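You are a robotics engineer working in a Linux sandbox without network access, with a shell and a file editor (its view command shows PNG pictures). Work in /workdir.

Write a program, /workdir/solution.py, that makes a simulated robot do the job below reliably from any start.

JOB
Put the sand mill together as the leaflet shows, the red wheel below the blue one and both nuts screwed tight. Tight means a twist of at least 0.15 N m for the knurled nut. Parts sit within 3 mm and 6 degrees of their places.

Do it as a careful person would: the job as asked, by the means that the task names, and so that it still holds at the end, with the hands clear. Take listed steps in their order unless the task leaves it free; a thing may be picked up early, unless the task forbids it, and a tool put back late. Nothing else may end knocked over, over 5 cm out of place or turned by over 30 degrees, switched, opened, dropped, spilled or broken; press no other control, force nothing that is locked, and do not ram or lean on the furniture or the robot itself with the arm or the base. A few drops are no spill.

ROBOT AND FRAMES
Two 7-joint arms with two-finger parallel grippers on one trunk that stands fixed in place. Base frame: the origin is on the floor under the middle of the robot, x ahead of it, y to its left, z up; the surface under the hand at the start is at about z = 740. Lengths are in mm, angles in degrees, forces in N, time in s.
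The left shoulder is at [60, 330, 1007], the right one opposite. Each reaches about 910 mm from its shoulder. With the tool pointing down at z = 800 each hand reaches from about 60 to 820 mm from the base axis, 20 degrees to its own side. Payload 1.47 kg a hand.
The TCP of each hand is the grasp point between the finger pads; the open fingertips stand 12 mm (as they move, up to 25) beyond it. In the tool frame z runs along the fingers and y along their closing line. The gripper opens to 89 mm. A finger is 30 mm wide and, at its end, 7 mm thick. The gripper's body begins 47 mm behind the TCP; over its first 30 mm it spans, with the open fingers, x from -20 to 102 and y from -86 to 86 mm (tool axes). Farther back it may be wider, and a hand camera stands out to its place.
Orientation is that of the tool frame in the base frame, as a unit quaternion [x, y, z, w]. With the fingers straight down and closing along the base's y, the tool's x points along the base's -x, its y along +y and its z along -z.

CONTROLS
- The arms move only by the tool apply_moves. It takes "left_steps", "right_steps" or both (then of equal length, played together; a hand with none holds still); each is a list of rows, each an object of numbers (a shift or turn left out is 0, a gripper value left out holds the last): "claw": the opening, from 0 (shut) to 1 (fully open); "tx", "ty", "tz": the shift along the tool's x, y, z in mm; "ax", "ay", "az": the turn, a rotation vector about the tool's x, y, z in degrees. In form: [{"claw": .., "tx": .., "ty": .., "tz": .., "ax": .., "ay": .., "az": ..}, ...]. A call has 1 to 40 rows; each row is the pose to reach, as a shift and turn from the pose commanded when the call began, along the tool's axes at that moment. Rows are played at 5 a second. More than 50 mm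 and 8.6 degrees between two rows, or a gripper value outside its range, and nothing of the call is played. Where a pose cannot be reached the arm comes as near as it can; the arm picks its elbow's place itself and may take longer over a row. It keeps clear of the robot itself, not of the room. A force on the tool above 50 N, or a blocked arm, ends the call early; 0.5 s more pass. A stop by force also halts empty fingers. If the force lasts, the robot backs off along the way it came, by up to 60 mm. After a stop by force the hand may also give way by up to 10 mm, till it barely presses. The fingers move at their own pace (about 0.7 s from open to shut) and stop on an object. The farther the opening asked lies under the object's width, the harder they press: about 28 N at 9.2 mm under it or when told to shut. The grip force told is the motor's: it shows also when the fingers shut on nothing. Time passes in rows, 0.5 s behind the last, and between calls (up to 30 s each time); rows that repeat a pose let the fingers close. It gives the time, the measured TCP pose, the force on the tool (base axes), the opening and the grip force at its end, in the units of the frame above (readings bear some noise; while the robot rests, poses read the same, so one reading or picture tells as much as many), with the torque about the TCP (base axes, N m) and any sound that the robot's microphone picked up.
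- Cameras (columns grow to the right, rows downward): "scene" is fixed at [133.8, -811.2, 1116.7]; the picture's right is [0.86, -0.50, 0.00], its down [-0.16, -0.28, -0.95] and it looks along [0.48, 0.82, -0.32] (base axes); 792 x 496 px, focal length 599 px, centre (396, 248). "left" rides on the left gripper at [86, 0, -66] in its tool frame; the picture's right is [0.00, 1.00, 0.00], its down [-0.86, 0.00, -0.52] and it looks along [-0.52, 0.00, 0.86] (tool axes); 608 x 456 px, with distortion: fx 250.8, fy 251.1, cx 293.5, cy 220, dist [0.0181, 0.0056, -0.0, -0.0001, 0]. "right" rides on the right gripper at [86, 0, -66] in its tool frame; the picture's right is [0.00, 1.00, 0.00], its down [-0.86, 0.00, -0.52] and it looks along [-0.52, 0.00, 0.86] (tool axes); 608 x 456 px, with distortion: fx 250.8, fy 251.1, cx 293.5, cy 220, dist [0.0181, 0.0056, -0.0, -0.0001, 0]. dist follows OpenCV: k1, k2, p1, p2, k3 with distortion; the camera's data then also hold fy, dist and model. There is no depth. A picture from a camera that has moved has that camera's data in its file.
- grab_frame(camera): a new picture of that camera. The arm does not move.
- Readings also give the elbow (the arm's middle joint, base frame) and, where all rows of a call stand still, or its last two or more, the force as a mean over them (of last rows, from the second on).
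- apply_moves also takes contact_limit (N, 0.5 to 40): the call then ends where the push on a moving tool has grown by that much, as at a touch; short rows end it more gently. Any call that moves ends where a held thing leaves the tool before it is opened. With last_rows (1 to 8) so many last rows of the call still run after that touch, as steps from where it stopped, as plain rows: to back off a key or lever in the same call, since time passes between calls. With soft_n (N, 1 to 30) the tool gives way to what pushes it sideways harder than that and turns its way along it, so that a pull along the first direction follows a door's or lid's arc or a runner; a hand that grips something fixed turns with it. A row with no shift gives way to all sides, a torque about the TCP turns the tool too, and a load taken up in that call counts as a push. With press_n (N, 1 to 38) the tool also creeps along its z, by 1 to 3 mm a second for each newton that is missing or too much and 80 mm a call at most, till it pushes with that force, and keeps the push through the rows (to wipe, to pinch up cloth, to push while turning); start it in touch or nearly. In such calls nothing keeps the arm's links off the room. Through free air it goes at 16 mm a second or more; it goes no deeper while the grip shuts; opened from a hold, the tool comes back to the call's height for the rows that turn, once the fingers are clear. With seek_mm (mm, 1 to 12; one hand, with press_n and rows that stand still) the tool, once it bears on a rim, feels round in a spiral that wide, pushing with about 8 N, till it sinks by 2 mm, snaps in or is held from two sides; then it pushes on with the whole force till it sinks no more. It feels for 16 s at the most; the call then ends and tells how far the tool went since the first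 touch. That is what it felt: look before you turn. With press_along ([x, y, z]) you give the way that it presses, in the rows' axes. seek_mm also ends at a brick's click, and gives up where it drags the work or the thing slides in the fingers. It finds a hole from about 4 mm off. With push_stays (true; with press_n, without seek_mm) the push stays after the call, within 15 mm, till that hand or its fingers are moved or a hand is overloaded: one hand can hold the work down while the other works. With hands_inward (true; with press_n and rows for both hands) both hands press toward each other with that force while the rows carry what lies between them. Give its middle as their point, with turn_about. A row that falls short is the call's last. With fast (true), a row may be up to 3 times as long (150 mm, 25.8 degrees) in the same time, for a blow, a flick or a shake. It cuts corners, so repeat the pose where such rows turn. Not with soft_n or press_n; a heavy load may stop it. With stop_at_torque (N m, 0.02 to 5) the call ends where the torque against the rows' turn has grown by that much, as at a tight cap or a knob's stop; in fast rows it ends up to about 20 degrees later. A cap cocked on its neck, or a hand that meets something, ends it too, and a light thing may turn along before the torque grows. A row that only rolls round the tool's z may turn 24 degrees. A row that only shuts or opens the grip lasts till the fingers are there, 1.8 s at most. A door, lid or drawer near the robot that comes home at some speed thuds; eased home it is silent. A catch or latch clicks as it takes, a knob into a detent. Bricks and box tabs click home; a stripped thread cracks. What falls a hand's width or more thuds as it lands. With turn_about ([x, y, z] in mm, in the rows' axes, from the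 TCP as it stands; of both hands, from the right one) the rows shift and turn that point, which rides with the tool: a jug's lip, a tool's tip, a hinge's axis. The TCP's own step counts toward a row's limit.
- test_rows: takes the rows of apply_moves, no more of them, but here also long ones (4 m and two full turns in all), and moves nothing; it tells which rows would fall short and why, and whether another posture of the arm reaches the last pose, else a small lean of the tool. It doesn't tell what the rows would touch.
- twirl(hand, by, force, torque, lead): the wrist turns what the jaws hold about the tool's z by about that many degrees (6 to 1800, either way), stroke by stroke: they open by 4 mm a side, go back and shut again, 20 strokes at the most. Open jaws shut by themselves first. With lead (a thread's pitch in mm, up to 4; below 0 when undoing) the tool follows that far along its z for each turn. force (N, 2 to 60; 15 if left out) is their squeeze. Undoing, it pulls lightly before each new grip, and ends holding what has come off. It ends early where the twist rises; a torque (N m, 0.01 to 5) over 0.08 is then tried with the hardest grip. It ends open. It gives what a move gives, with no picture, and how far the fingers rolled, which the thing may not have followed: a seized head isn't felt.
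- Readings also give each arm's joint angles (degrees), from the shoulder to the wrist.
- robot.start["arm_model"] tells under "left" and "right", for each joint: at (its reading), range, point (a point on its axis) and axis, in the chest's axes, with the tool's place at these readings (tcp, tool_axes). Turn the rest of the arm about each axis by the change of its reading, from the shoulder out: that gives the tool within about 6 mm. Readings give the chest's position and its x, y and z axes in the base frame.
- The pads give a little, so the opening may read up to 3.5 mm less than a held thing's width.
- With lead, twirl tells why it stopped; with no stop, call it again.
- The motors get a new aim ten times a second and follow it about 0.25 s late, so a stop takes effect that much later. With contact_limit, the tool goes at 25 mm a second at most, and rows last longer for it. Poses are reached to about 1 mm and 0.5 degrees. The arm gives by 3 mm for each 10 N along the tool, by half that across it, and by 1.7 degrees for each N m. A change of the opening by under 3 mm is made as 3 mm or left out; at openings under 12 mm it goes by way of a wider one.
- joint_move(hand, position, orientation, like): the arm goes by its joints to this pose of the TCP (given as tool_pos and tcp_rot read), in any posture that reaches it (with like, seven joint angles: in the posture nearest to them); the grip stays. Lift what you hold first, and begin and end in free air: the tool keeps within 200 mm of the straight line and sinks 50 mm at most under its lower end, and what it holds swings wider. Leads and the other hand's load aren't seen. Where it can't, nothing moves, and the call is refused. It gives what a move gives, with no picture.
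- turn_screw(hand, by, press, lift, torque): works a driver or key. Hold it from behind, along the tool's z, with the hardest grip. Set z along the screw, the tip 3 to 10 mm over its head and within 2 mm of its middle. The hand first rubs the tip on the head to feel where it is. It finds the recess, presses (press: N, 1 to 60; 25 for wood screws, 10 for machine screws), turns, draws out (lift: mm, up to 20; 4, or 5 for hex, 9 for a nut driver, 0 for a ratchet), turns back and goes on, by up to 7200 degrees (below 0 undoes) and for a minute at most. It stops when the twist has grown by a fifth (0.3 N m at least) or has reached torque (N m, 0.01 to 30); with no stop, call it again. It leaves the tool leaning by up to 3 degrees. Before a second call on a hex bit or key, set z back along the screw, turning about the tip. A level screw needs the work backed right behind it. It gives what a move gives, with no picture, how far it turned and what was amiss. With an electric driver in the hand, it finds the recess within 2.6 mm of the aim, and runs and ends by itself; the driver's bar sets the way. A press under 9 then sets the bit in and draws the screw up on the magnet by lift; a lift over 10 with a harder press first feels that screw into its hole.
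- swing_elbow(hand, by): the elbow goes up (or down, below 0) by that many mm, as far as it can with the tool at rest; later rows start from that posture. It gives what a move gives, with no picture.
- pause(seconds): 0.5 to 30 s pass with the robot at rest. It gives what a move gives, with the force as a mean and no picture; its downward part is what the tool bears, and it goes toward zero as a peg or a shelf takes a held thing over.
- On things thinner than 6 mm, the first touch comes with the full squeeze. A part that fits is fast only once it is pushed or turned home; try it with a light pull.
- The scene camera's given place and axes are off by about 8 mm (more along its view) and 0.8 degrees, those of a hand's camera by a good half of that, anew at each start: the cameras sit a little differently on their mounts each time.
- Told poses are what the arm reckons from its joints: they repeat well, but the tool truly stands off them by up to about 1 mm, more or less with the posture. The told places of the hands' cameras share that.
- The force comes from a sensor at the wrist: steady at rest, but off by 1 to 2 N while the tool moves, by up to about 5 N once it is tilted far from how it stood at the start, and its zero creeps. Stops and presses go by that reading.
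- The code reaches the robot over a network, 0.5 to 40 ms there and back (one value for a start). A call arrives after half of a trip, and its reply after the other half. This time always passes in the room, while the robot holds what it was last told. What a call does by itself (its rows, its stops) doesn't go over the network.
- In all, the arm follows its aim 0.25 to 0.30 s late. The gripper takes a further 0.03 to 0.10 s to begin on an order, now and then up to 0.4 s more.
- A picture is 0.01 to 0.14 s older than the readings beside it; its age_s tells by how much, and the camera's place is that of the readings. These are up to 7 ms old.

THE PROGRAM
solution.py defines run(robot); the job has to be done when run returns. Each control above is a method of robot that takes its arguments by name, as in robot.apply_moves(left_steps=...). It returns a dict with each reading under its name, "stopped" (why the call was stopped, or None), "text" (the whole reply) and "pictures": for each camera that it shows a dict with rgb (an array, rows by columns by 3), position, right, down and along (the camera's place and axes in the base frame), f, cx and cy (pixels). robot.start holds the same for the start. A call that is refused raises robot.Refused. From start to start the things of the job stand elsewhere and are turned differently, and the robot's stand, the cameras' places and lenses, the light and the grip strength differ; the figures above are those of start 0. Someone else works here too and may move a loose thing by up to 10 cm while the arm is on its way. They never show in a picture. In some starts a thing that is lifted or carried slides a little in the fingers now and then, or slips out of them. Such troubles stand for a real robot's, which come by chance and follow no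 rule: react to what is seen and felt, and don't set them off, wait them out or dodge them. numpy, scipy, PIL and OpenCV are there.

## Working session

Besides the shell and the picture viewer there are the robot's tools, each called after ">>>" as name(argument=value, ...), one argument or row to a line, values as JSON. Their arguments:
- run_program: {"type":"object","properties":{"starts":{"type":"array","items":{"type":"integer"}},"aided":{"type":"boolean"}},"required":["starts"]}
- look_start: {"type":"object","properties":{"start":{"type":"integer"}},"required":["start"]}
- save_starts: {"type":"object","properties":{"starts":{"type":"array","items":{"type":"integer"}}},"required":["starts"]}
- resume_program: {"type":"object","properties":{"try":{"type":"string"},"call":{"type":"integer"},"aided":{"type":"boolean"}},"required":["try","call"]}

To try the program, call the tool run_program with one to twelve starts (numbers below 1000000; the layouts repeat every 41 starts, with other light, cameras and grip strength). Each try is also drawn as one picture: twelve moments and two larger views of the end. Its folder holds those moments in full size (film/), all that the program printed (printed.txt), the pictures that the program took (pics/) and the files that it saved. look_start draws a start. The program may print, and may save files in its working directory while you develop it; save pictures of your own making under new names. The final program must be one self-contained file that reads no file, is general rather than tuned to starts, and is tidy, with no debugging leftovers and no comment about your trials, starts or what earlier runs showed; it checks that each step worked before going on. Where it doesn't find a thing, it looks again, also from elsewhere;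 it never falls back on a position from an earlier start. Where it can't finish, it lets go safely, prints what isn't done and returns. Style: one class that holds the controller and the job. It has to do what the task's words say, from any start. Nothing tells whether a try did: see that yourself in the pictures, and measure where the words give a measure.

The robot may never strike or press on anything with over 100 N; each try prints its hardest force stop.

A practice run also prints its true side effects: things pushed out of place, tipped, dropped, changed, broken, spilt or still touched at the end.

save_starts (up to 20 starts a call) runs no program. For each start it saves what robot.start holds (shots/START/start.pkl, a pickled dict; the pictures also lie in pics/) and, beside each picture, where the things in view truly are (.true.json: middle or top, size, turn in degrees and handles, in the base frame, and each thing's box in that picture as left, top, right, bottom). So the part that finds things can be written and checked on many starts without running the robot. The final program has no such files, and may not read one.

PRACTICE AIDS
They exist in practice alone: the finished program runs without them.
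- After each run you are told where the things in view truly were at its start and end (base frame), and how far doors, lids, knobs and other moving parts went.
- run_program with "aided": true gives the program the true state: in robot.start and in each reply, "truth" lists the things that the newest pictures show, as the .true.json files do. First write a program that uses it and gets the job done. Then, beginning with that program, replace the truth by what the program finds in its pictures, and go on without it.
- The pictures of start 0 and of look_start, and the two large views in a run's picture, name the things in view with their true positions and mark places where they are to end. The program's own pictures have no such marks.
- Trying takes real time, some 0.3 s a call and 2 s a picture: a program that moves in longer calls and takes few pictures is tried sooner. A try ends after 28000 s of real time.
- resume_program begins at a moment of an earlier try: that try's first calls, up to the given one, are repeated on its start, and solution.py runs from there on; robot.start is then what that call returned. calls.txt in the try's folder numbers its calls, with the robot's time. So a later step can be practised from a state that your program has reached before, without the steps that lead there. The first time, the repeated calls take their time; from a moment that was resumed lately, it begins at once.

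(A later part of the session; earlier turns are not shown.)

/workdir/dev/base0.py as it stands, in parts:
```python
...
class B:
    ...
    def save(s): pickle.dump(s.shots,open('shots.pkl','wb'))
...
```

>>> run_program(
  starts=[240,241,242,243,244,245,246,247,248,249,250,251],
)

```text
start 240: the program ran to its end; ended at 846 s after 318 calls; force stops 0; side effects: none; picture: runs/078_start240/film.png
truly, at the start (base frame, mm): mill base middle [571.0, -1.0, 751.0], turned 79.0 degrees; catch tub middle [368.0, -35.0, 755.0], turned -74.0 degrees; mill side middle [592.0, 215.0, 847.0], turned -90.0 degrees; mill side middle [592.0, 145.0, 847.0], turned -90.0 degrees; paddle wheel middle [370.0, 110.0, 771.0], turned -117.0 degrees; paddle wheel middle [537.0, 293.0, 768.0], turned -169.0 degrees; mill bridge middle [514.0, -251.0, 763.0], turned -90.0 degrees; mill funnel middle [659.0, -229.0, 771.0], turned -85.0 degrees; mill sieve middle [630.0, -420.0, 750.0], turned -102.0 degrees; knurled nut middle [554.0, -128.0, 746.0], turned -70.0 degrees; knurled nut middle [438.0, -212.0, 746.0], turned 81.0 degrees
truly, at the end (base frame, mm): mill base middle [568.0, -3.0, 751.0], turned 80.0 degrees; mill side middle [576.0, 37.0, 847.0], turned 80.0 degrees; mill side middle [562.0, -44.0, 847.0], turned 80.0 degrees; paddle wheel middle [598.0, -9.0, 824.0], turned 80.0 degrees; paddle wheel middle [556.0, -2.0, 884.0], turned 80.0 degrees; mill bridge middle [552.0, 0.0, 932.0], turned 80.0 degrees; knurled nut middle [541.0, 44.0, 943.0], turned -43.0 degrees; knurled nut middle [526.0, -38.0, 943.0], turned -35.0 degrees
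Setback: the tub isn't between the pads
The sand mill is built, and both nuts are tight.

start 241: the program ran to its end; ended at 868 s after 331 calls; force stops 0; side effects: none; picture: runs/078_start241/film.png
truly, at the start (base frame, mm): mill base middle [637.0, -63.0, 751.0], turned -4.0 degrees; catch tub middle [783.0, -402.0, 755.0], turned 41.0 degrees; mill side middle [642.0, 215.0, 847.0], turned -90.0 degrees; mill side middle [642.0, 145.0, 847.0], turned -90.0 degrees; paddle wheel middle [515.0, 110.0, 768.0], turned -8.0 degrees; paddle wheel middle [420.0, -14.0, 768.0], turned -46.0 degrees; mill bridge middle [570.0, -298.0, 763.0], turned -81.0 degrees; mill funnel middle [679.0, -240.0, 771.0], turned 12.0 degrees; mill sieve middle [403.0, -250.0, 750.0], turned 104.0 degrees; knurled nut middle [853.0, -250.0, 746.0], turned 68.0 degrees; knurled nut middle [629.0, -480.0, 746.0], turned 85.0 degrees
truly, at the end (base frame, mm): mill base middle [569.0, -51.0, 751.0], turned -17.0 degrees; catch tub middle [565.0, -61.0, 772.0], turned -17.0 degrees; mill side middle [608.0, -64.0, 847.0], turned -17.0 degrees; mill side middle [529.0, -40.0, 847.0], turned -17.0 degrees; paddle wheel middle [559.0, -80.0, 824.0], turned 163.0 degrees; paddle wheel middle [571.0, -39.0, 884.0], turned -17.0 degrees; mill bridge middle [573.0, -36.0, 932.0], turned -17.0 degrees; mill funnel middle [569.0, -50.0, 954.0], turned 34.0 degrees; mill sieve middle [569.0, -50.0, 986.0], turned -48.0 degrees; knurled nut middle [618.0, -30.0, 943.0], turned 12.0 degrees; knurled nut middle [539.0, -5.0, 943.0], turned 86.0 degrees
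The sand mill is built, and both nuts are tight.

start 242: the program ran to its end; ended at 797 s after 292 calls; force stops 0; side effects: none; picture: runs/078_start242/film.png
truly, at the start (base frame, mm): mill base middle [604.0, 20.0, 751.0], turned 155.0 degrees; catch tub middle [775.0, -309.0, 755.0], turned 56.0 degrees; mill side middle [642.0, 265.0, 847.0], turned -90.0 degrees; mill side middle [642.0, 195.0, 847.0], turned -90.0 degrees; paddle wheel middle [540.0, 357.0, 768.0], turned 28.0 degrees; paddle wheel middle [511.0, 240.0, 779.0], turned -90.0 degrees; mill bridge middle [570.0, -210.0, 763.0], turned -87.0 degrees; mill funnel middle [716.0, -197.0, 771.0], turned 150.0 degrees; mill sieve middle [442.0, -117.0, 750.0], turned -27.0 degrees; knurled nut middle [451.0, -212.0, 746.0], turned 155.0 degrees; knurled nut middle [642.0, -165.0, 746.0], turned -121.0 degrees
truly, at the end (base frame, mm): mill base middle [605.0, 18.0, 751.0], turned 155.0 degrees; catch tub middle [610.0, 27.0, 772.0], turned 155.0 degrees; mill side middle [568.0, 36.0, 848.0], turned 155.0 degrees; mill side middle [643.0, 2.0, 847.0], turned 155.0 degrees; paddle wheel middle [618.0, 45.0, 824.0], turned -24.0 degrees; paddle wheel middle [601.0, 6.0, 884.0], turned 156.0 degrees; mill bridge middle [598.0, 3.0, 932.0], turned 156.0 degrees; mill funnel middle [604.0, 17.0, 954.0], turned -160.0 degrees; mill sieve middle [604.0, 17.0, 986.0], turned 147.0 degrees; knurled nut middle [628.0, -31.0, 943.0], turned 100.0 degrees; knurled nut middle [553.0, 3.0, 943.0], turned 1.0 degrees
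The sand mill is built, and both nuts are tight.

start 243: the program ran to its end; ended at 851 s after 315 calls; force stops 0; side effects: none; picture: runs/078_start243/film.png
truly, at the start (base frame, mm): mill base middle [345.0, 94.0, 751.0], turned -102.0 degrees; catch tub middle [512.0, -440.0, 755.0], turned 21.0 degrees; mill side middle [542.0, 265.0, 847.0], turned -90.0 degrees; mill side middle [542.0, 195.0, 847.0], turned -90.0 degrees; paddle wheel middle [537.0, 102.0, 768.0], turned 30.0 degrees; paddle wheel middle [331.0, -89.0, 768.0], turned -134.0 degrees; mill bridge middle [461.0, -205.0, 763.0], turned -88.0 degrees; mill funnel middle [543.0, -75.0, 771.0], turned 38.0 degrees; mill sieve middle [356.0, -244.0, 750.0], turned 179.0 degrees; knurled nut middle [564.0, 9.0, 746.0], turned -18.0 degrees; knurled nut middle [291.0, -273.0, 746.0], turned -125.0 degrees
truly, at the end (base frame, mm): mill base middle [343.0, 90.0, 751.0], turned -103.0 degrees; mill side middle [333.0, 50.0, 848.0], turned -103.0 degrees; mill side middle [350.0, 131.0, 848.0], turned -103.0 degrees; paddle wheel middle [313.0, 97.0, 824.0], turned -102.0 degrees; paddle wheel middle [355.0, 88.0, 884.0], turned -102.0 degrees; mill bridge middle [359.0, 86.0, 932.0], turned -102.0 degrees; mill funnel middle [345.0, 89.0, 954.0], turned -80.0 degrees; mill sieve middle [346.0, 89.0, 986.0], turned -150.0 degrees; knurled nut middle [386.0, 122.0, 943.0], turned 16.0 degrees; knurled nut middle [369.0, 43.0, 943.0], turned -79.0 degrees
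Setback: the nut 2 isn't between the pads
The sand mill is built, and both nuts are tight.

start 244: the program ran to its end; ended at 954 s after 386 calls; force stops 0; side effects: none; picture: runs/078_start244/film.png
truly, at the start (base frame, mm): mill base middle [701.0, 13.0, 751.0], turned 1.0 degrees; catch tub middle [471.0, -153.0, 755.0], turned -92.0 degrees; mill side middle [692.0, 215.0, 847.0], turned -90.0 degrees; mill side middle [692.0, 145.0, 847.0], turned -90.0 degrees; paddle wheel middle [454.0, -19.0, 768.0], turned -121.0 degrees; paddle wheel middle [620.0, 292.0, 768.0], turned -108.0 degrees; mill bridge middle [623.0, -308.0, 761.0], turned -86.0 degrees; mill funnel middle [513.0, -341.0, 771.0], turned 112.0 degrees; mill sieve middle [574.0, -145.0, 750.0], turned 41.0 degrees; knurled nut middle [522.0, -440.0, 746.0], turned 76.0 degrees; knurled nut middle [685.0, -352.0, 746.0], turned -172.0 degrees
truly, at the end (base frame, mm): mill base middle [596.0, 0.0, 751.0], turned 5.0 degrees; catch tub middle [596.0, -10.0, 772.0], turned -175.0 degrees; mill side middle [637.0, 3.0, 847.0], turned 5.0 degrees; mill side middle [554.0, -5.0, 847.0], turned 6.0 degrees; paddle wheel middle [599.0, -30.0, 824.0], turned 6.0 degrees; paddle wheel middle [595.0, 13.0, 884.0], turned 6.0 degrees; mill bridge middle [594.0, 17.0, 932.0], turned 5.0 degrees; mill funnel middle [595.0, 2.0, 954.0], turned -109.0 degrees; mill sieve middle [595.0, 2.0, 986.0], turned -13.0 degrees; knurled nut middle [633.0, 40.0, 943.0], turned 74.0 degrees; knurled nut middle [551.0, 31.0, 943.0], turned 179.0 degrees
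Setback: the base isn't where it was
Setback: the side 1 has slipped out of the fingers
The sand mill is built, and both nuts are tight.

start 245: the program ran to its end; ended at 830 s after 301 calls; force stops 0; side effects: none; picture: runs/078_start245/film.png
truly, at the start (base frame, mm): mill base middle [648.0, 22.0, 751.0], turned -41.0 degrees; catch tub middle [498.0, -168.0, 755.0], turned 3.0 degrees; mill side middle [692.0, 315.0, 847.0], turned -90.0 degrees; mill side middle [692.0, 245.0, 847.0], turned -90.0 degrees; paddle wheel middle [461.0, 182.0, 768.0], turned -32.0 degrees; paddle wheel middle [561.0, 290.0, 779.0], turned -90.0 degrees; mill bridge middle [613.0, -159.0, 763.0], turned -89.0 degrees; mill funnel middle [769.0, -328.0, 771.0], turned 9.0 degrees; mill sieve middle [480.0, 43.0, 750.0], turned -65.0 degrees; knurled nut middle [496.0, -48.0, 746.0], turned -125.0 degrees; knurled nut middle [791.0, 8.0, 746.0], turned 28.0 degrees
truly, at the end (base frame, mm): mill base middle [603.0, 91.0, 751.0], turned -40.0 degrees; catch tub middle [597.0, 83.0, 772.0], turned 50.0 degrees; mill side middle [634.0, 63.0, 848.0], turned -41.0 degrees; mill side middle [571.0, 116.0, 847.0], turned -40.0 degrees; paddle wheel middle [584.0, 67.0, 824.0], turned -40.0 degrees; paddle wheel middle [611.0, 100.0, 884.0], turned 140.0 degrees; mill bridge middle [614.0, 103.0, 932.0], turned -41.0 degrees; mill funnel middle [604.0, 92.0, 954.0], turned 18.0 degrees; mill sieve middle [604.0, 92.0, 986.0], turned 150.0 degrees; knurled nut middle [657.0, 91.0, 943.0], turned -115.0 degrees; knurled nut middle [595.0, 144.0, 943.0], turned -53.0 degrees
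The sand mill is built, and both nuts are tight.

start 246: the program ran to its end; ended at 835 s after 290 calls; force stops 0; side effects: none; picture: runs/078_start246/film.png
truly, at the start (base frame, mm): mill base middle [633.0, 14.0, 751.0], turned 100.0 degrees; catch tub middle [426.0, -205.0, 755.0], turned 44.0 degrees; mill side middle [642.0, 265.0, 847.0], turned -90.0 degrees; mill side middle [642.0, 195.0, 847.0], turned -90.0 degrees; paddle wheel middle [419.0, 118.0, 768.0], turned 110.0 degrees; paddle wheel middle [410.0, -47.0, 768.0], turned -1.0 degrees; mill bridge middle [568.0, -206.0, 763.0], turned -86.0 degrees; mill funnel middle [609.0, -341.0, 777.0], turned -64.0 degrees; mill sieve middle [468.0, -296.0, 750.0], turned -69.0 degrees; knurled nut middle [760.0, -19.0, 746.0], turned 10.0 degrees; knurled nut middle [449.0, -418.0, 746.0], turned 125.0 degrees
truly, at the end (base frame, mm): mill base middle [587.0, 33.0, 751.0], turned 100.0 degrees; catch tub middle [596.0, 35.0, 772.0], turned -170.0 degrees; mill side middle [581.0, 73.0, 848.0], turned 100.0 degrees; mill side middle [595.0, -8.0, 848.0], turned 100.0 degrees; paddle wheel middle [616.0, 37.0, 824.0], turned -80.0 degrees; paddle wheel middle [574.0, 30.0, 884.0], turned -80.0 degrees; mill bridge middle [570.0, 30.0, 932.0], turned 101.0 degrees; mill funnel middle [585.0, 32.0, 954.0], turned 140.0 degrees; mill sieve middle [585.0, 33.0, 986.0], turned 150.0 degrees; knurled nut middle [545.0, 67.0, 943.0], turned -104.0 degrees; knurled nut middle [559.0, -14.0, 943.0], turned 47.0 degrees
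The sand mill is built, and both nuts are tight.

start 247: the program ran to its end; ended at 877 s after 315 calls; force stops 0; side effects: none; picture: runs/078_start247/film.png
truly, at the start (base frame, mm): mill base middle [583.0, 3.0, 751.0], turned -178.0 degrees; catch tub middle [567.0, -401.0, 755.0], turned -67.0 degrees; mill side middle [692.0, 315.0, 847.0], turned -90.0 degrees; mill side middle [692.0, 245.0, 847.0], turned -90.0 degrees; paddle wheel middle [430.0, 313.0, 768.0], turned 94.0 degrees; paddle wheel middle [594.0, 393.0, 768.0], turned 75.0 degrees; mill bridge middle [613.0, -150.0, 763.0], turned -89.0 degrees; mill funnel middle [671.0, -326.0, 759.0], turned -10.0 degrees; mill sieve middle [481.0, -191.0, 750.0], turned 38.0 degrees; knurled nut middle [692.0, 122.0, 746.0], turned -178.0 degrees; knurled nut middle [757.0, 8.0, 746.0], turned 97.0 degrees
truly, at the end (base frame, mm): mill base middle [581.0, 5.0, 751.0], turned 179.0 degrees; catch tub middle [581.0, 16.0, 772.0], turned -91.0 degrees; mill side middle [540.0, 7.0, 848.0], turned 179.0 degrees; mill side middle [623.0, 5.0, 847.0], turned 179.0 degrees; paddle wheel middle [581.0, 35.0, 824.0], turned 179.0 degrees; paddle wheel middle [581.0, -7.0, 884.0], turned 179.0 degrees; mill bridge middle [581.0, -12.0, 932.0], turned 179.0 degrees; mill funnel middle [581.0, 3.0, 954.0], turned 145.0 degrees; mill sieve middle [581.0, 3.0, 986.0], turned 50.0 degrees; knurled nut middle [540.0, -30.0, 943.0], turned -121.0 degrees; knurled nut middle [622.0, -32.0, 943.0], turned -68.0 degrees
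Setback: the blue wheel has slipped out of the fingers
The sand mill is built, and both nuts are tight.

start 248: the program ran to its end; ended at 1021 s after 400 calls; force stops 0; side effects: none; picture: runs/078_start248/film.png
truly, at the start (base frame, mm): mill base middle [719.0, 15.0, 751.0], turned -85.0 degrees; catch tub middle [507.0, -330.0, 755.0], turned 2.0 degrees; mill side middle [692.0, 265.0, 847.0], turned -90.0 degrees; mill side middle [692.0, 195.0, 847.0], turned -90.0 degrees; paddle wheel middle [499.0, 327.0, 768.0], turned -38.0 degrees; paddle wheel middle [561.0, 100.0, 768.0], turned -99.0 degrees; mill bridge middle [622.0, -247.0, 763.0], turned -86.0 degrees; mill funnel middle [759.0, -222.0, 771.0], turned 83.0 degrees; mill sieve middle [751.0, -375.0, 750.0], turned 143.0 degrees; knurled nut middle [548.0, -30.0, 746.0], turned -152.0 degrees; knurled nut middle [469.0, -75.0, 746.0], turned 152.0 degrees
truly, at the end (base frame, mm): mill base middle [586.0, -23.0, 751.0], turned -84.0 degrees; catch tub middle [576.0, -24.0, 772.0], turned 6.0 degrees; mill side middle [590.0, -63.0, 848.0], turned -85.0 degrees; mill side middle [580.0, 18.0, 848.0], turned -85.0 degrees; paddle wheel middle [556.0, -26.0, 824.0], turned 96.0 degrees; paddle wheel middle [598.0, -21.0, 884.0], turned -83.0 degrees; mill bridge middle [603.0, -21.0, 932.0], turned -84.0 degrees; mill funnel middle [588.0, -22.0, 954.0], turned 180.0 degrees; mill sieve middle [588.0, -22.0, 987.0], turned -17.0 degrees; knurled nut middle [626.0, -59.0, 944.0], turned -78.0 degrees; knurled nut middle [617.0, 22.0, 944.0], turned 150.0 degrees
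Setback: the sieve has slipped out of the fingers
Setback: the sieve isn't where it was
The sand mill is built, and both nuts are tight.

start 249: the program ran to its end; ended at 850 s after 326 calls; force stops 0; side effects: none; picture: runs/078_start249/film.png
truly, at the start (base frame, mm): mill base middle [631.0, 122.0, 751.0], turned 3.0 degrees; catch tub middle [497.0, -95.0, 755.0], turned -52.0 degrees; mill side middle [692.0, 365.0, 847.0], turned -90.0 degrees; mill side middle [692.0, 295.0, 847.0], turned -90.0 degrees; paddle wheel middle [463.0, 107.0, 768.0], turned -176.0 degrees; paddle wheel middle [690.0, 452.0, 768.0], turned -95.0 degrees; mill bridge middle [626.0, -138.0, 763.0], turned -84.0 degrees; mill funnel middle [746.0, -94.0, 771.0], turned -43.0 degrees; mill sieve middle [691.0, -259.0, 750.0], turned 57.0 degrees; knurled nut middle [577.0, -6.0, 746.0], turned -153.0 degrees; knurled nut middle [792.0, 28.0, 746.0], turned -151.0 degrees; stilt middle [558.0, -955.0, 781.0], turned -90.0 degrees; stilt middle [606.0, -955.0, 781.0], turned -90.0 degrees
truly, at the end (base frame, mm): mill base middle [621.0, 134.0, 751.0], turned -4.0 degrees; catch tub middle [620.0, 124.0, 772.0], turned -4.0 degrees; mill side middle [662.0, 130.0, 848.0], turned -4.0 degrees; mill side middle [580.0, 136.0, 848.0], turned -5.0 degrees; paddle wheel middle [619.0, 104.0, 824.0], turned 175.0 degrees; paddle wheel middle [623.0, 147.0, 884.0], turned 175.0 degrees; mill bridge middle [622.0, 150.0, 932.0], turned -5.0 degrees; mill funnel middle [621.0, 135.0, 954.0], turned -61.0 degrees; mill sieve middle [621.0, 135.0, 986.0], turned 126.0 degrees; knurled nut middle [665.0, 166.0, 943.0], turned -126.0 degrees; knurled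 nut middle [583.0, 173.0, 943.0], turned -65.0 degrees
The sand mill is built, and both nuts are tight.

start 250: the program ran to its end; ended at 791 s after 307 calls; force stops 0; side effects: none; picture: runs/078_start250/film.png
truly, at the start (base frame, mm): mill base middle [496.0, 90.0, 751.0], turned -59.0 degrees; catch tub middle [366.0, -78.0, 755.0], turned 63.0 degrees; mill side middle [542.0, 365.0, 847.0], turned -90.0 degrees; mill side middle [542.0, 295.0, 847.0], turned -90.0 degrees; paddle wheel middle [311.0, 225.0, 768.0], turned -140.0 degrees; paddle wheel middle [412.0, 448.0, 768.0], turned -142.0 degrees; mill bridge middle [470.0, -110.0, 763.0], turned -87.0 degrees; mill funnel middle [595.0, -91.0, 771.0], turned 80.0 degrees; mill sieve middle [314.0, 95.0, 750.0], turned 24.0 degrees; knurled nut middle [641.0, 71.0, 746.0], turned -24.0 degrees; knurled nut middle [540.0, -297.0, 746.0], turned 157.0 degrees; leaflet middle [783.0, 24.0, 873.0], turned -89.0 degrees
truly, at the end (base frame, mm): mill base middle [502.0, 90.0, 751.0], turned -59.0 degrees; mill side middle [523.0, 54.0, 848.0], turned -59.0 degrees; mill side middle [480.0, 124.0, 848.0], turned -59.0 degrees; paddle wheel middle [476.0, 74.0, 824.0], turned 121.0 degrees; paddle wheel middle [513.0, 96.0, 884.0], turned -59.0 degrees; mill bridge middle [517.0, 98.0, 932.0], turned -58.0 degrees; mill funnel middle [504.0, 90.0, 954.0], turned 104.0 degrees; mill sieve middle [504.0, 90.0, 986.0], turned -98.0 degrees; knurled nut middle [554.0, 73.0, 943.0], turned 30.0 degrees; knurled nut middle [511.0, 143.0, 943.0], turned -95.0 degrees
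Setback: the nut 2 isn't between the pads
The sand mill is built, and both nuts are tight.

start 251: the program ran to its end; ended at 845 s after 309 calls; force stops 0; side effects: none; picture: runs/078_start251/film.png
truly, at the start (base frame, mm): mill base middle [464.0, 119.0, 751.0], turned -91.0 degrees; catch tub middle [392.0, -154.0, 755.0], turned 7.0 degrees; mill side middle [542.0, 315.0, 847.0], turned -90.0 degrees; mill side middle [542.0, 245.0, 847.0], turned -90.0 degrees; paddle wheel middle [305.0, 369.0, 768.0], turned -87.0 degrees; paddle wheel middle [411.0, 290.0, 779.0], turned -90.0 degrees; mill bridge middle [470.0, -160.0, 763.0], turned -87.0 degrees; mill funnel middle [592.0, -35.0, 771.0], turned 26.0 degrees; mill sieve middle [378.0, -371.0, 750.0], turned 126.0 degrees; knurled nut middle [323.0, -238.0, 746.0], turned -44.0 degrees; knurled nut middle [395.0, -21.0, 746.0], turned 153.0 degrees; leaflet middle [823.0, -25.0, 873.0], turned -109.0 degrees
truly, at the end (base frame, mm): mill base middle [460.0, 122.0, 751.0], turned -91.0 degrees; catch tub middle [449.0, 123.0, 772.0], turned 89.0 degrees; mill side middle [459.0, 81.0, 847.0], turned -91.0 degrees; mill side middle [460.0, 163.0, 847.0], turned -91.0 degrees; paddle wheel middle [430.0, 122.0, 824.0], turned 90.0 degrees; paddle wheel middle [473.0, 121.0, 884.0], turned -90.0 degrees; mill bridge middle [477.0, 121.0, 932.0], turned -90.0 degrees; mill funnel middle [463.0, 121.0, 954.0], turned -62.0 degrees; mill sieve middle [463.0, 121.0, 986.0], turned -162.0 degrees; knurled nut middle [495.0, 80.0, 943.0], turned 27.0 degrees; knurled nut middle [496.0, 163.0, 943.0], turned 96.0 degrees
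Setback: the sieve isn't between the pads
The sand mill is built, and both nuts are tight.
```

```bash
cd /workdir && cmp solution.py final_078.py && echo same; ls runs | grep 078; ls runs/078_start240 runs/078_start240/pics | head -80
```

```text
same
078_start240
078_start241
078_start242
078_start243
078_start244
078_start245
078_start246
078_start247
078_start248
078_start249
078_start250
078_start251
runs/078_start240:
calls.txt
film
film.png
pics
printed.txt
solution.py

runs/078_start240/pics:
000_left.json
000_left.png
000_right.json
000_right.png
000_scene.json
000_scene.png
008_left.json
008_left.png
010_left.json
010_left.png
013_left.json
013_left.png
016_left.json
016_left.png
018_left.json
018_left.png
022_right.json
022_right.png
024_right.json
024_right.png
027_right.json
027_right.png
030_right.json
030_right.png
032_right.json
032_right.png
035_right.json
035_right.png
037_right.json
037_right.png
040_right.json
040_right.png
046_left.json
046_left.png
048_left.json
048_left.png
051_left.json
051_left.png
057_right.json
057_right.png
068_left.json
068_left.png
070_left.json
070_left.png
072_left.json
072_left.png
075_left.json
075_left.png
077_left.json
077_left.png
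081_right.json
081_right.png
083_right.json
083_right.png
085_right.json
085_right.png
088_right.json
088_right.png
090_right.json
090_right.png
096_left.json
096_left.png
102_left.json
102_left.png
105_left.json
105_left.png
108_left.json
108_left.png
115_left.json
115_left.png
119_left.json
```

View /workdir/runs/078_start240/film.png

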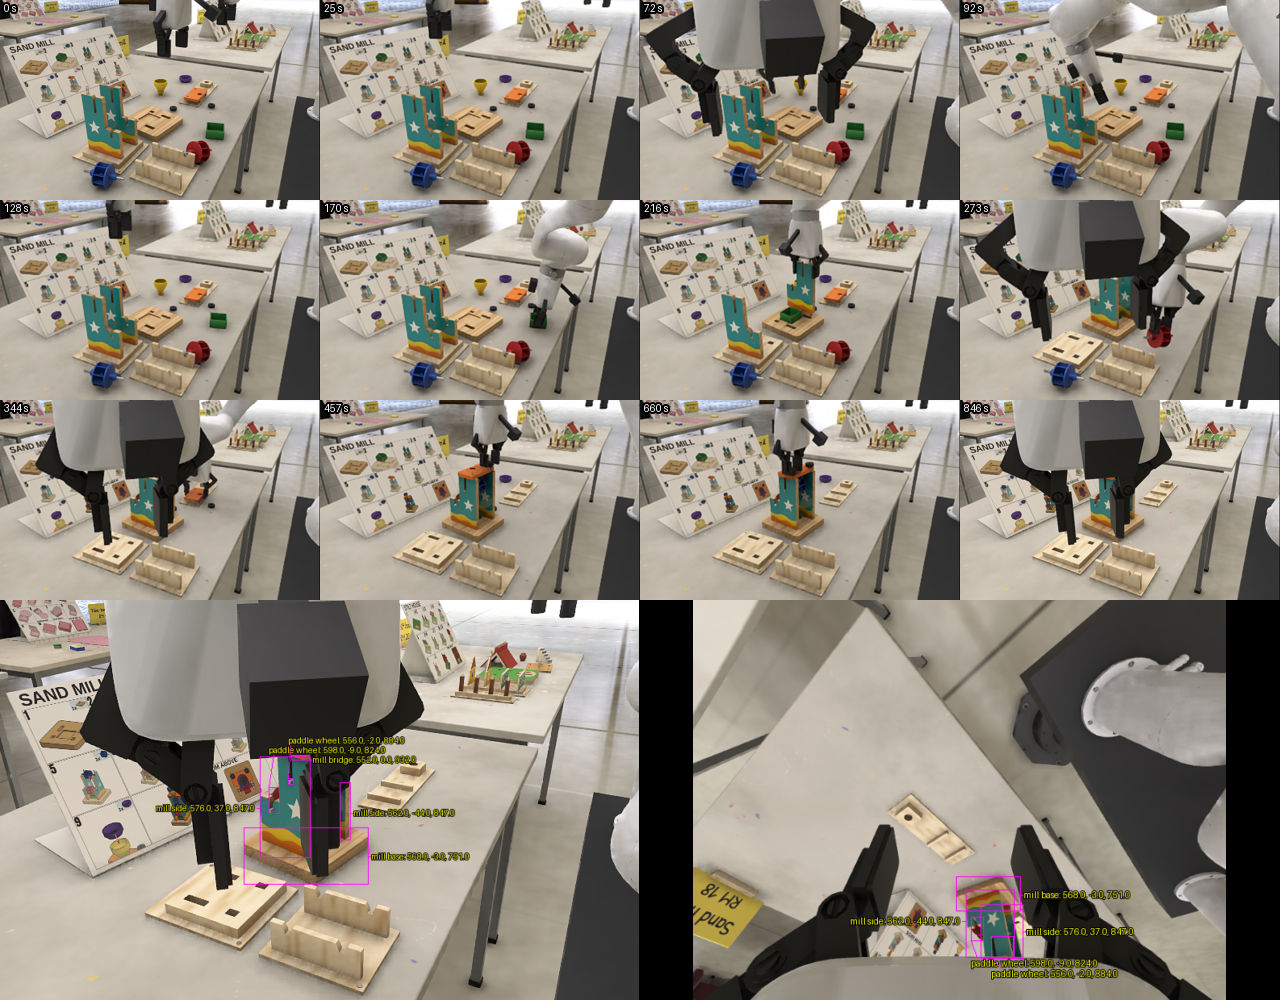

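View /workdir/runs/078_start243/film.png

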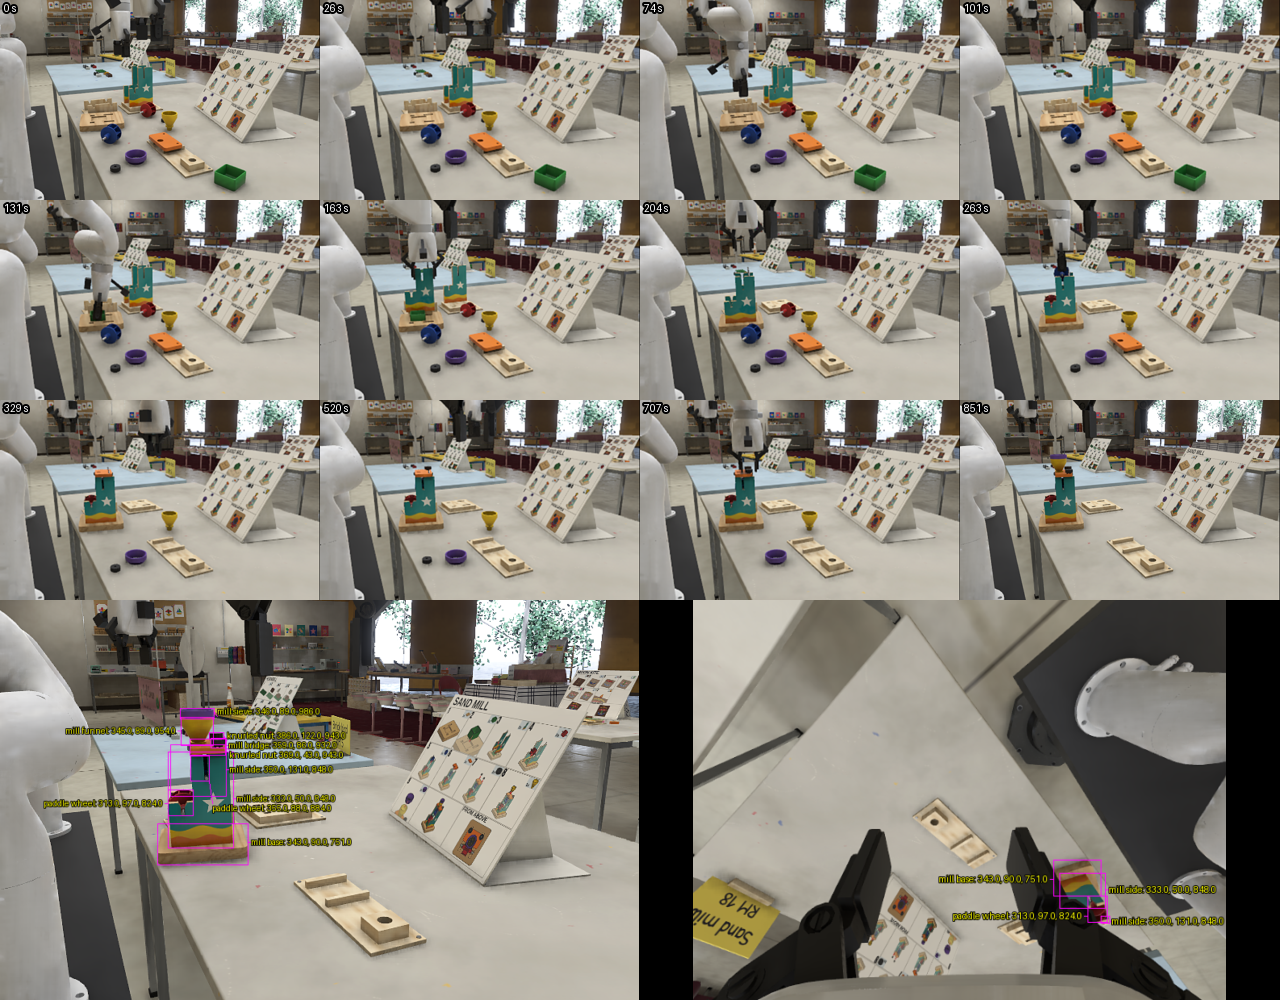

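View /workdir/runs/078_start250/film.png

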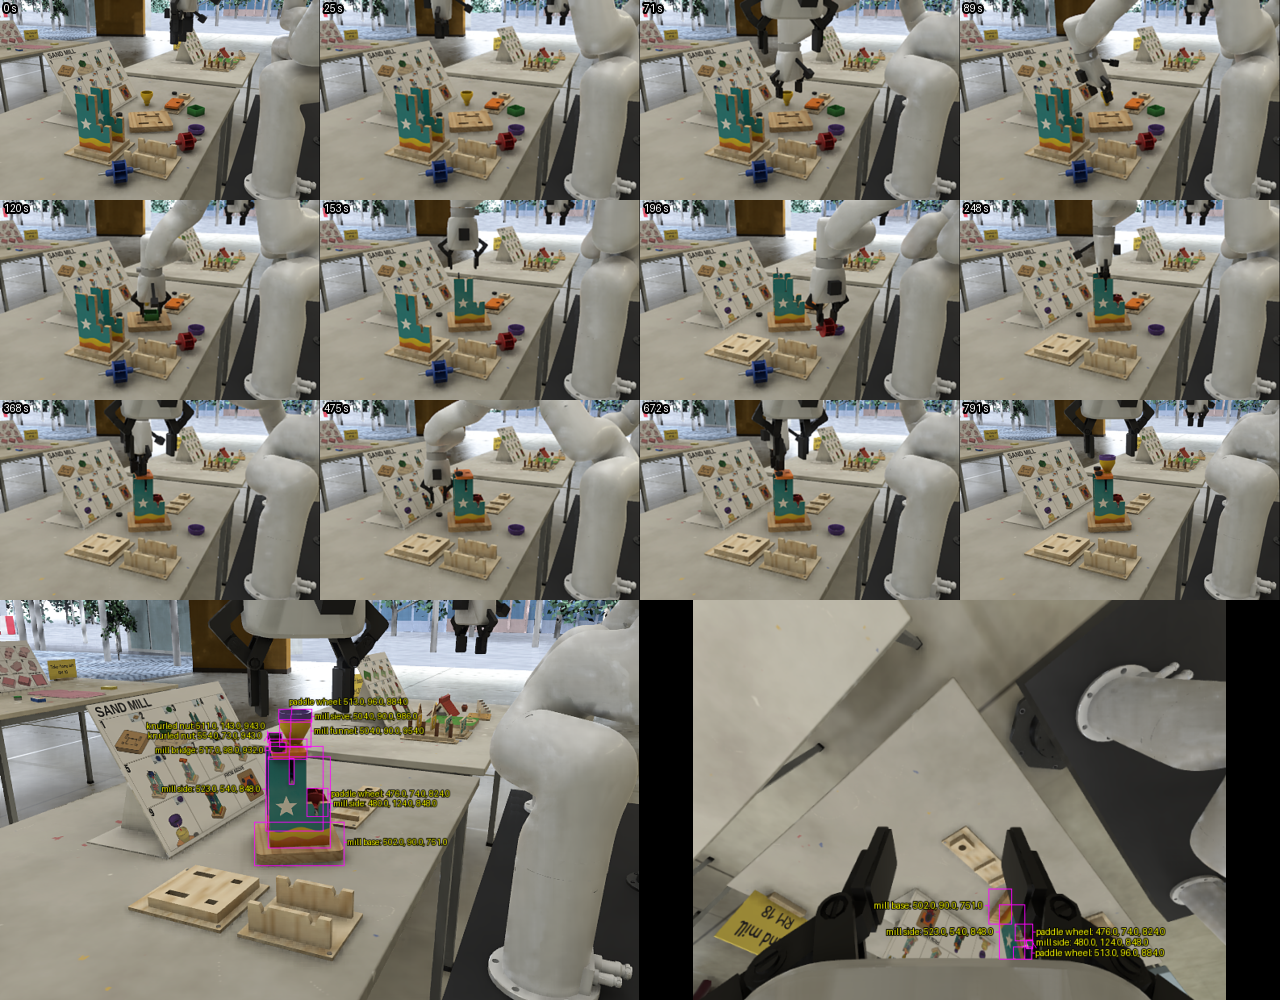

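```bash
cd /workdir && for s in 240 243 250; do echo == $s; cat runs/078_start$s/printed.txt; ls runs/078_start$s/pics/*.png | tail -8; ls runs/078_start$s/film; done; cat /tmp/meas.py 2>/dev/null | head -80
```

```text
== 240
Setback: the tub isn't between the pads
The sand mill is built, and both nuts are tight.
runs/078_start240/pics/328_right.png
runs/078_start240/pics/334_right.png
runs/078_start240/pics/337_right.png
runs/078_start240/pics/339_right.png
runs/078_start240/pics/350_right.png
runs/078_start240/pics/353_right.png
runs/078_start240/pics/356_right.png
runs/078_start240/pics/358_right.png
00_0s.png
01_25s.png
02_72s.png
03_92s.png
04_128s.png
05_170s.png
06_216s.png
07_273s.png
08_344s.png
09_457s.png
10_660s.png
11_846s.png
== 243
Setback: the nut 2 isn't between the pads
The sand mill is built, and both nuts are tight.
runs/078_start243/pics/329_right.png
runs/078_start243/pics/334_right.png
runs/078_start243/pics/337_right.png
runs/078_start243/pics/339_right.png
runs/078_start243/pics/349_right.png
runs/078_start243/pics/353_left.png
runs/078_start243/pics/355_left.png
runs/078_start243/pics/357_left.png
00_0s.png
01_26s.png
02_74s.png
03_101s.png
04_131s.png
05_163s.png
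06_204s.png
07_263s.png
08_329s.png
09_520s.png
10_707s.png
11_851s.png
== 250
Setback: the nut 2 isn't between the pads
The sand mill is built, and both nuts are tight.
runs/078_start250/pics/321_left.png
runs/078_start250/pics/326_left.png
runs/078_start250/pics/330_left.png
runs/078_start250/pics/332_left.png
runs/078_start250/pics/339_left.png
runs/078_start250/pics/342_left.png
runs/078_start250/pics/344_left.png
runs/078_start250/pics/346_left.png
00_0s.png
01_25s.png
02_71s.png
03_89s.png
04_120s.png
05_153s.png
06_196s.png
07_248s.png
08_368s.png
09_475s.png
10_672s.png
11_791s.png
import numpy as np
# start: base(x,y,yaw), tub, side, side, red, blue, bridge, funnel, sieve, nut, nut  (true end places as told)
D={
217:[(516,61,-160),(512,72,110),(477,48,-160),(555,76,-160),(506,89,-160),(520,50,20),(521,46,-160),(516,61),(516,60),(490,14),(567,42)],
218:[(620,117,-95),(609,117,85),(616,76,-95),(623,158,-95),(590,119,85),(632,116,85),(637,115,-95),(622,116),(622,116),(652,73),(659,155)],
219:[(584,-10,-172),(583,0,-82),(543,-16,-172),(624,-3,-172),(579,19,9),(586,-23,9),(586,-26,-171),(584,-12),(584,-12),(549,-52),(630,-39)],
220:[(588,-48,77),None,(598,-9,77),(579,-89,77),(617,-55,-104),(576,-46,-103),(572,-45,76),(586,-49),(586,-49),(563,-1),(544,-80)],
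221:[(581,-37,-141),None,(548,-62,-141),(612,-10,-141),(563,-13,39),(590,-46,39),(591,-50,-140),(581,-38),(581,-38),(572,-90),(635,-38)],
222:[(473,-103,4),(473,-113,4),(514,-101,4),(431,-107,4),(476,-133,4),(472,-91,-176),(471,-86,4),(472,-101),(472,-101),(512,-65),(429,-71)],
223:[(547,-9,59),(557,-15,-31),(569,26,59),(527,-44,59),(573,-24,59),(537,-2,-121),(534,0,59),(546,-8),(547,-7),(496,-25),(538,45)],
224:[(561,62,111),(570,66,-159),(547,101,110),(576,24,111),(589,72,-69),(549,57,-69),(545,57,111),(560,62),(560,62),(542,11),(513,88)],
225:[(585,80,77),(595,77,-13),(595,120,76),(576,40,77),(614,74,77),(573,83,77),(568,85,77),(583,81),(583,81),(559,129),(541,48)],
226:[(560,73,-60),(552,68,120),(581,37,-60),(538,108,-60),(535,58,-59),(571,80,-59),(575,81,-59),(563,73),(563,73),(570,127),(612,56)],
227:[(575,-29,-25),(572,-39,-25),(613,-47,-25),(537,-13,-25),(562,-57,156),(580,-18,156),(582,-14,-24),(577,-28),(577,-27),(553,20),(628,-14)],
228:[(597,-34,-94),(587,-34,176),(593,-75,-94),(599,7,-94),(567,-32,86),(609,-34,-94),(613,-35,-94),(598,-34),(599,-34),(630,-77),(636,5)]}
N=['tub','side','side','red','blue','bridge','funnel','sieve','nut','nut']
S=[(0,-10.5),(41.5,-.5),(41.5,-.5),(0,-30),(0,13),(0,17.5),(0,2.5),(0,2.5),(41.5,36.5),(41.5,36.5)]
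for s,r in D.items():
    x,y,a=r[0]; c,n=np.cos(np.radians(a)),np.sin(np.radians(a)); e=[];t=[]
    for p,q,nm in zip(r[1:],S,N):
        if p is None: continue
        d=np.array([c*(p[0]-x)+n*(p[1]-y),-n*(p[0]-x)+c*(p[1]-y)]); d[0]=abs(d[0])
        e.append((round(float(np.hypot(*(d-q))),1),nm))
        if len(p)>2: t.append(abs((p[2]-a+45)%90-45))
    print(s,max(e),max(t))
```

```bash
cd /workdir && python3 - <<'E'
from PIL import Image, ImageDraw
import glob,os
rows=[]
for s in (240,243,250):
    f=sorted(p for p in glob.glob(f'runs/078_start{s}/pics/*.png') if 'scene' not in p)[-3:]
    rows.append(f)
W,H=608,456
im=Image.new('RGB',(W*3,H*3))
for r,f in enumerate(rows):
    for c,p in enumerate(f):
        a=Image.open(p).convert('RGB'); ImageDraw.Draw(a).text((4,4),p[5:],fill=(255,0,255)); im.paste(a,(c*W,r*H))
im.save('/tmp/last9.png')
E
for s in 240 243 250; do echo == $s; grep -n grab runs/078_start$s/calls.txt | sed -n 18,40p | cut -c1-90; done
```

```text
== 240
54:54 117.4 s grab_frame
56:56 119.3 s grab_frame
58:58 121.3 s grab_frame
60:60 127.7 s grab_frame
62:62 129.4 s grab_frame
65:65 136.8 s grab_frame
67:67 138.6 s grab_frame
69:69 140.5 s grab_frame
71:71 147.0 s grab_frame
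73:73 148.6 s grab_frame
78:78 164.6 s grab_frame
83:83 172.1 s grab_frame
86:86 177.3 s grab_frame
88:88 180.2 s grab_frame
94:94 192.8 s grab_frame
98:98 198.2 s grab_frame
103:103 207.2 s grab_frame
107:107 213.9 s grab_frame
109:109 216.1 s grab_frame
115:115 223.6 s grab_frame
119:119 230.6 s grab_frame
124:124 239.3 s grab_frame
128:128 246.1 s grab_frame
== 243
48:48 113.2 s grab_frame
52:52 120.5 s grab_frame
54:54 122.4 s grab_frame
60:60 135.0 s grab_frame
65:65 145.1 s grab_frame
70:70 154.2 s grab_frame
73:73 157.2 s grab_frame
75:75 159.2 s grab_frame
85:85 169.7 s grab_frame
89:89 174.4 s grab_frame
94:94 184.1 s grab_frame
98:98 191.1 s grab_frame
100:100 193.3 s grab_frame
105:105 199.9 s grab_frame
109:109 205.3 s grab_frame
114:114 213.2 s grab_frame
118:118 224.8 s grab_frame
120:120 227.1 s grab_frame
125:125 233.8 s grab_frame
129:129 241.6 s grab_frame
134:134 249.8 s grab_frame
138:138 254.8 s grab_frame
140:140 257.5 s grab_frame
== 250
48:48 104.6 s grab_frame
51:51 108.6 s grab_frame
53:53 111.0 s grab_frame
59:59 123.3 s grab_frame
63:63 131.7 s grab_frame
68:68 140.3 s grab_frame
71:71 143.5 s grab_frame
73:73 145.6 s grab_frame
81:81 154.1 s grab_frame
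84:84 157.3 s grab_frame
89:89 165.9 s grab_frame
93:93 172.1 s grab_frame
95:95 174.9 s grab_frame
101:101 182.1 s grab_frame
105:105 188.1 s grab_frame
110:110 195.8 s grab_frame
114:114 204.2 s grab_frame
116:116 206.9 s grab_frame
126:126 217.1 s grab_frame
130:130 223.9 s grab_frame
135:135 232.6 s grab_frame
139:139 239.3 s grab_frame
141:141 241.7 s grab_frame
```

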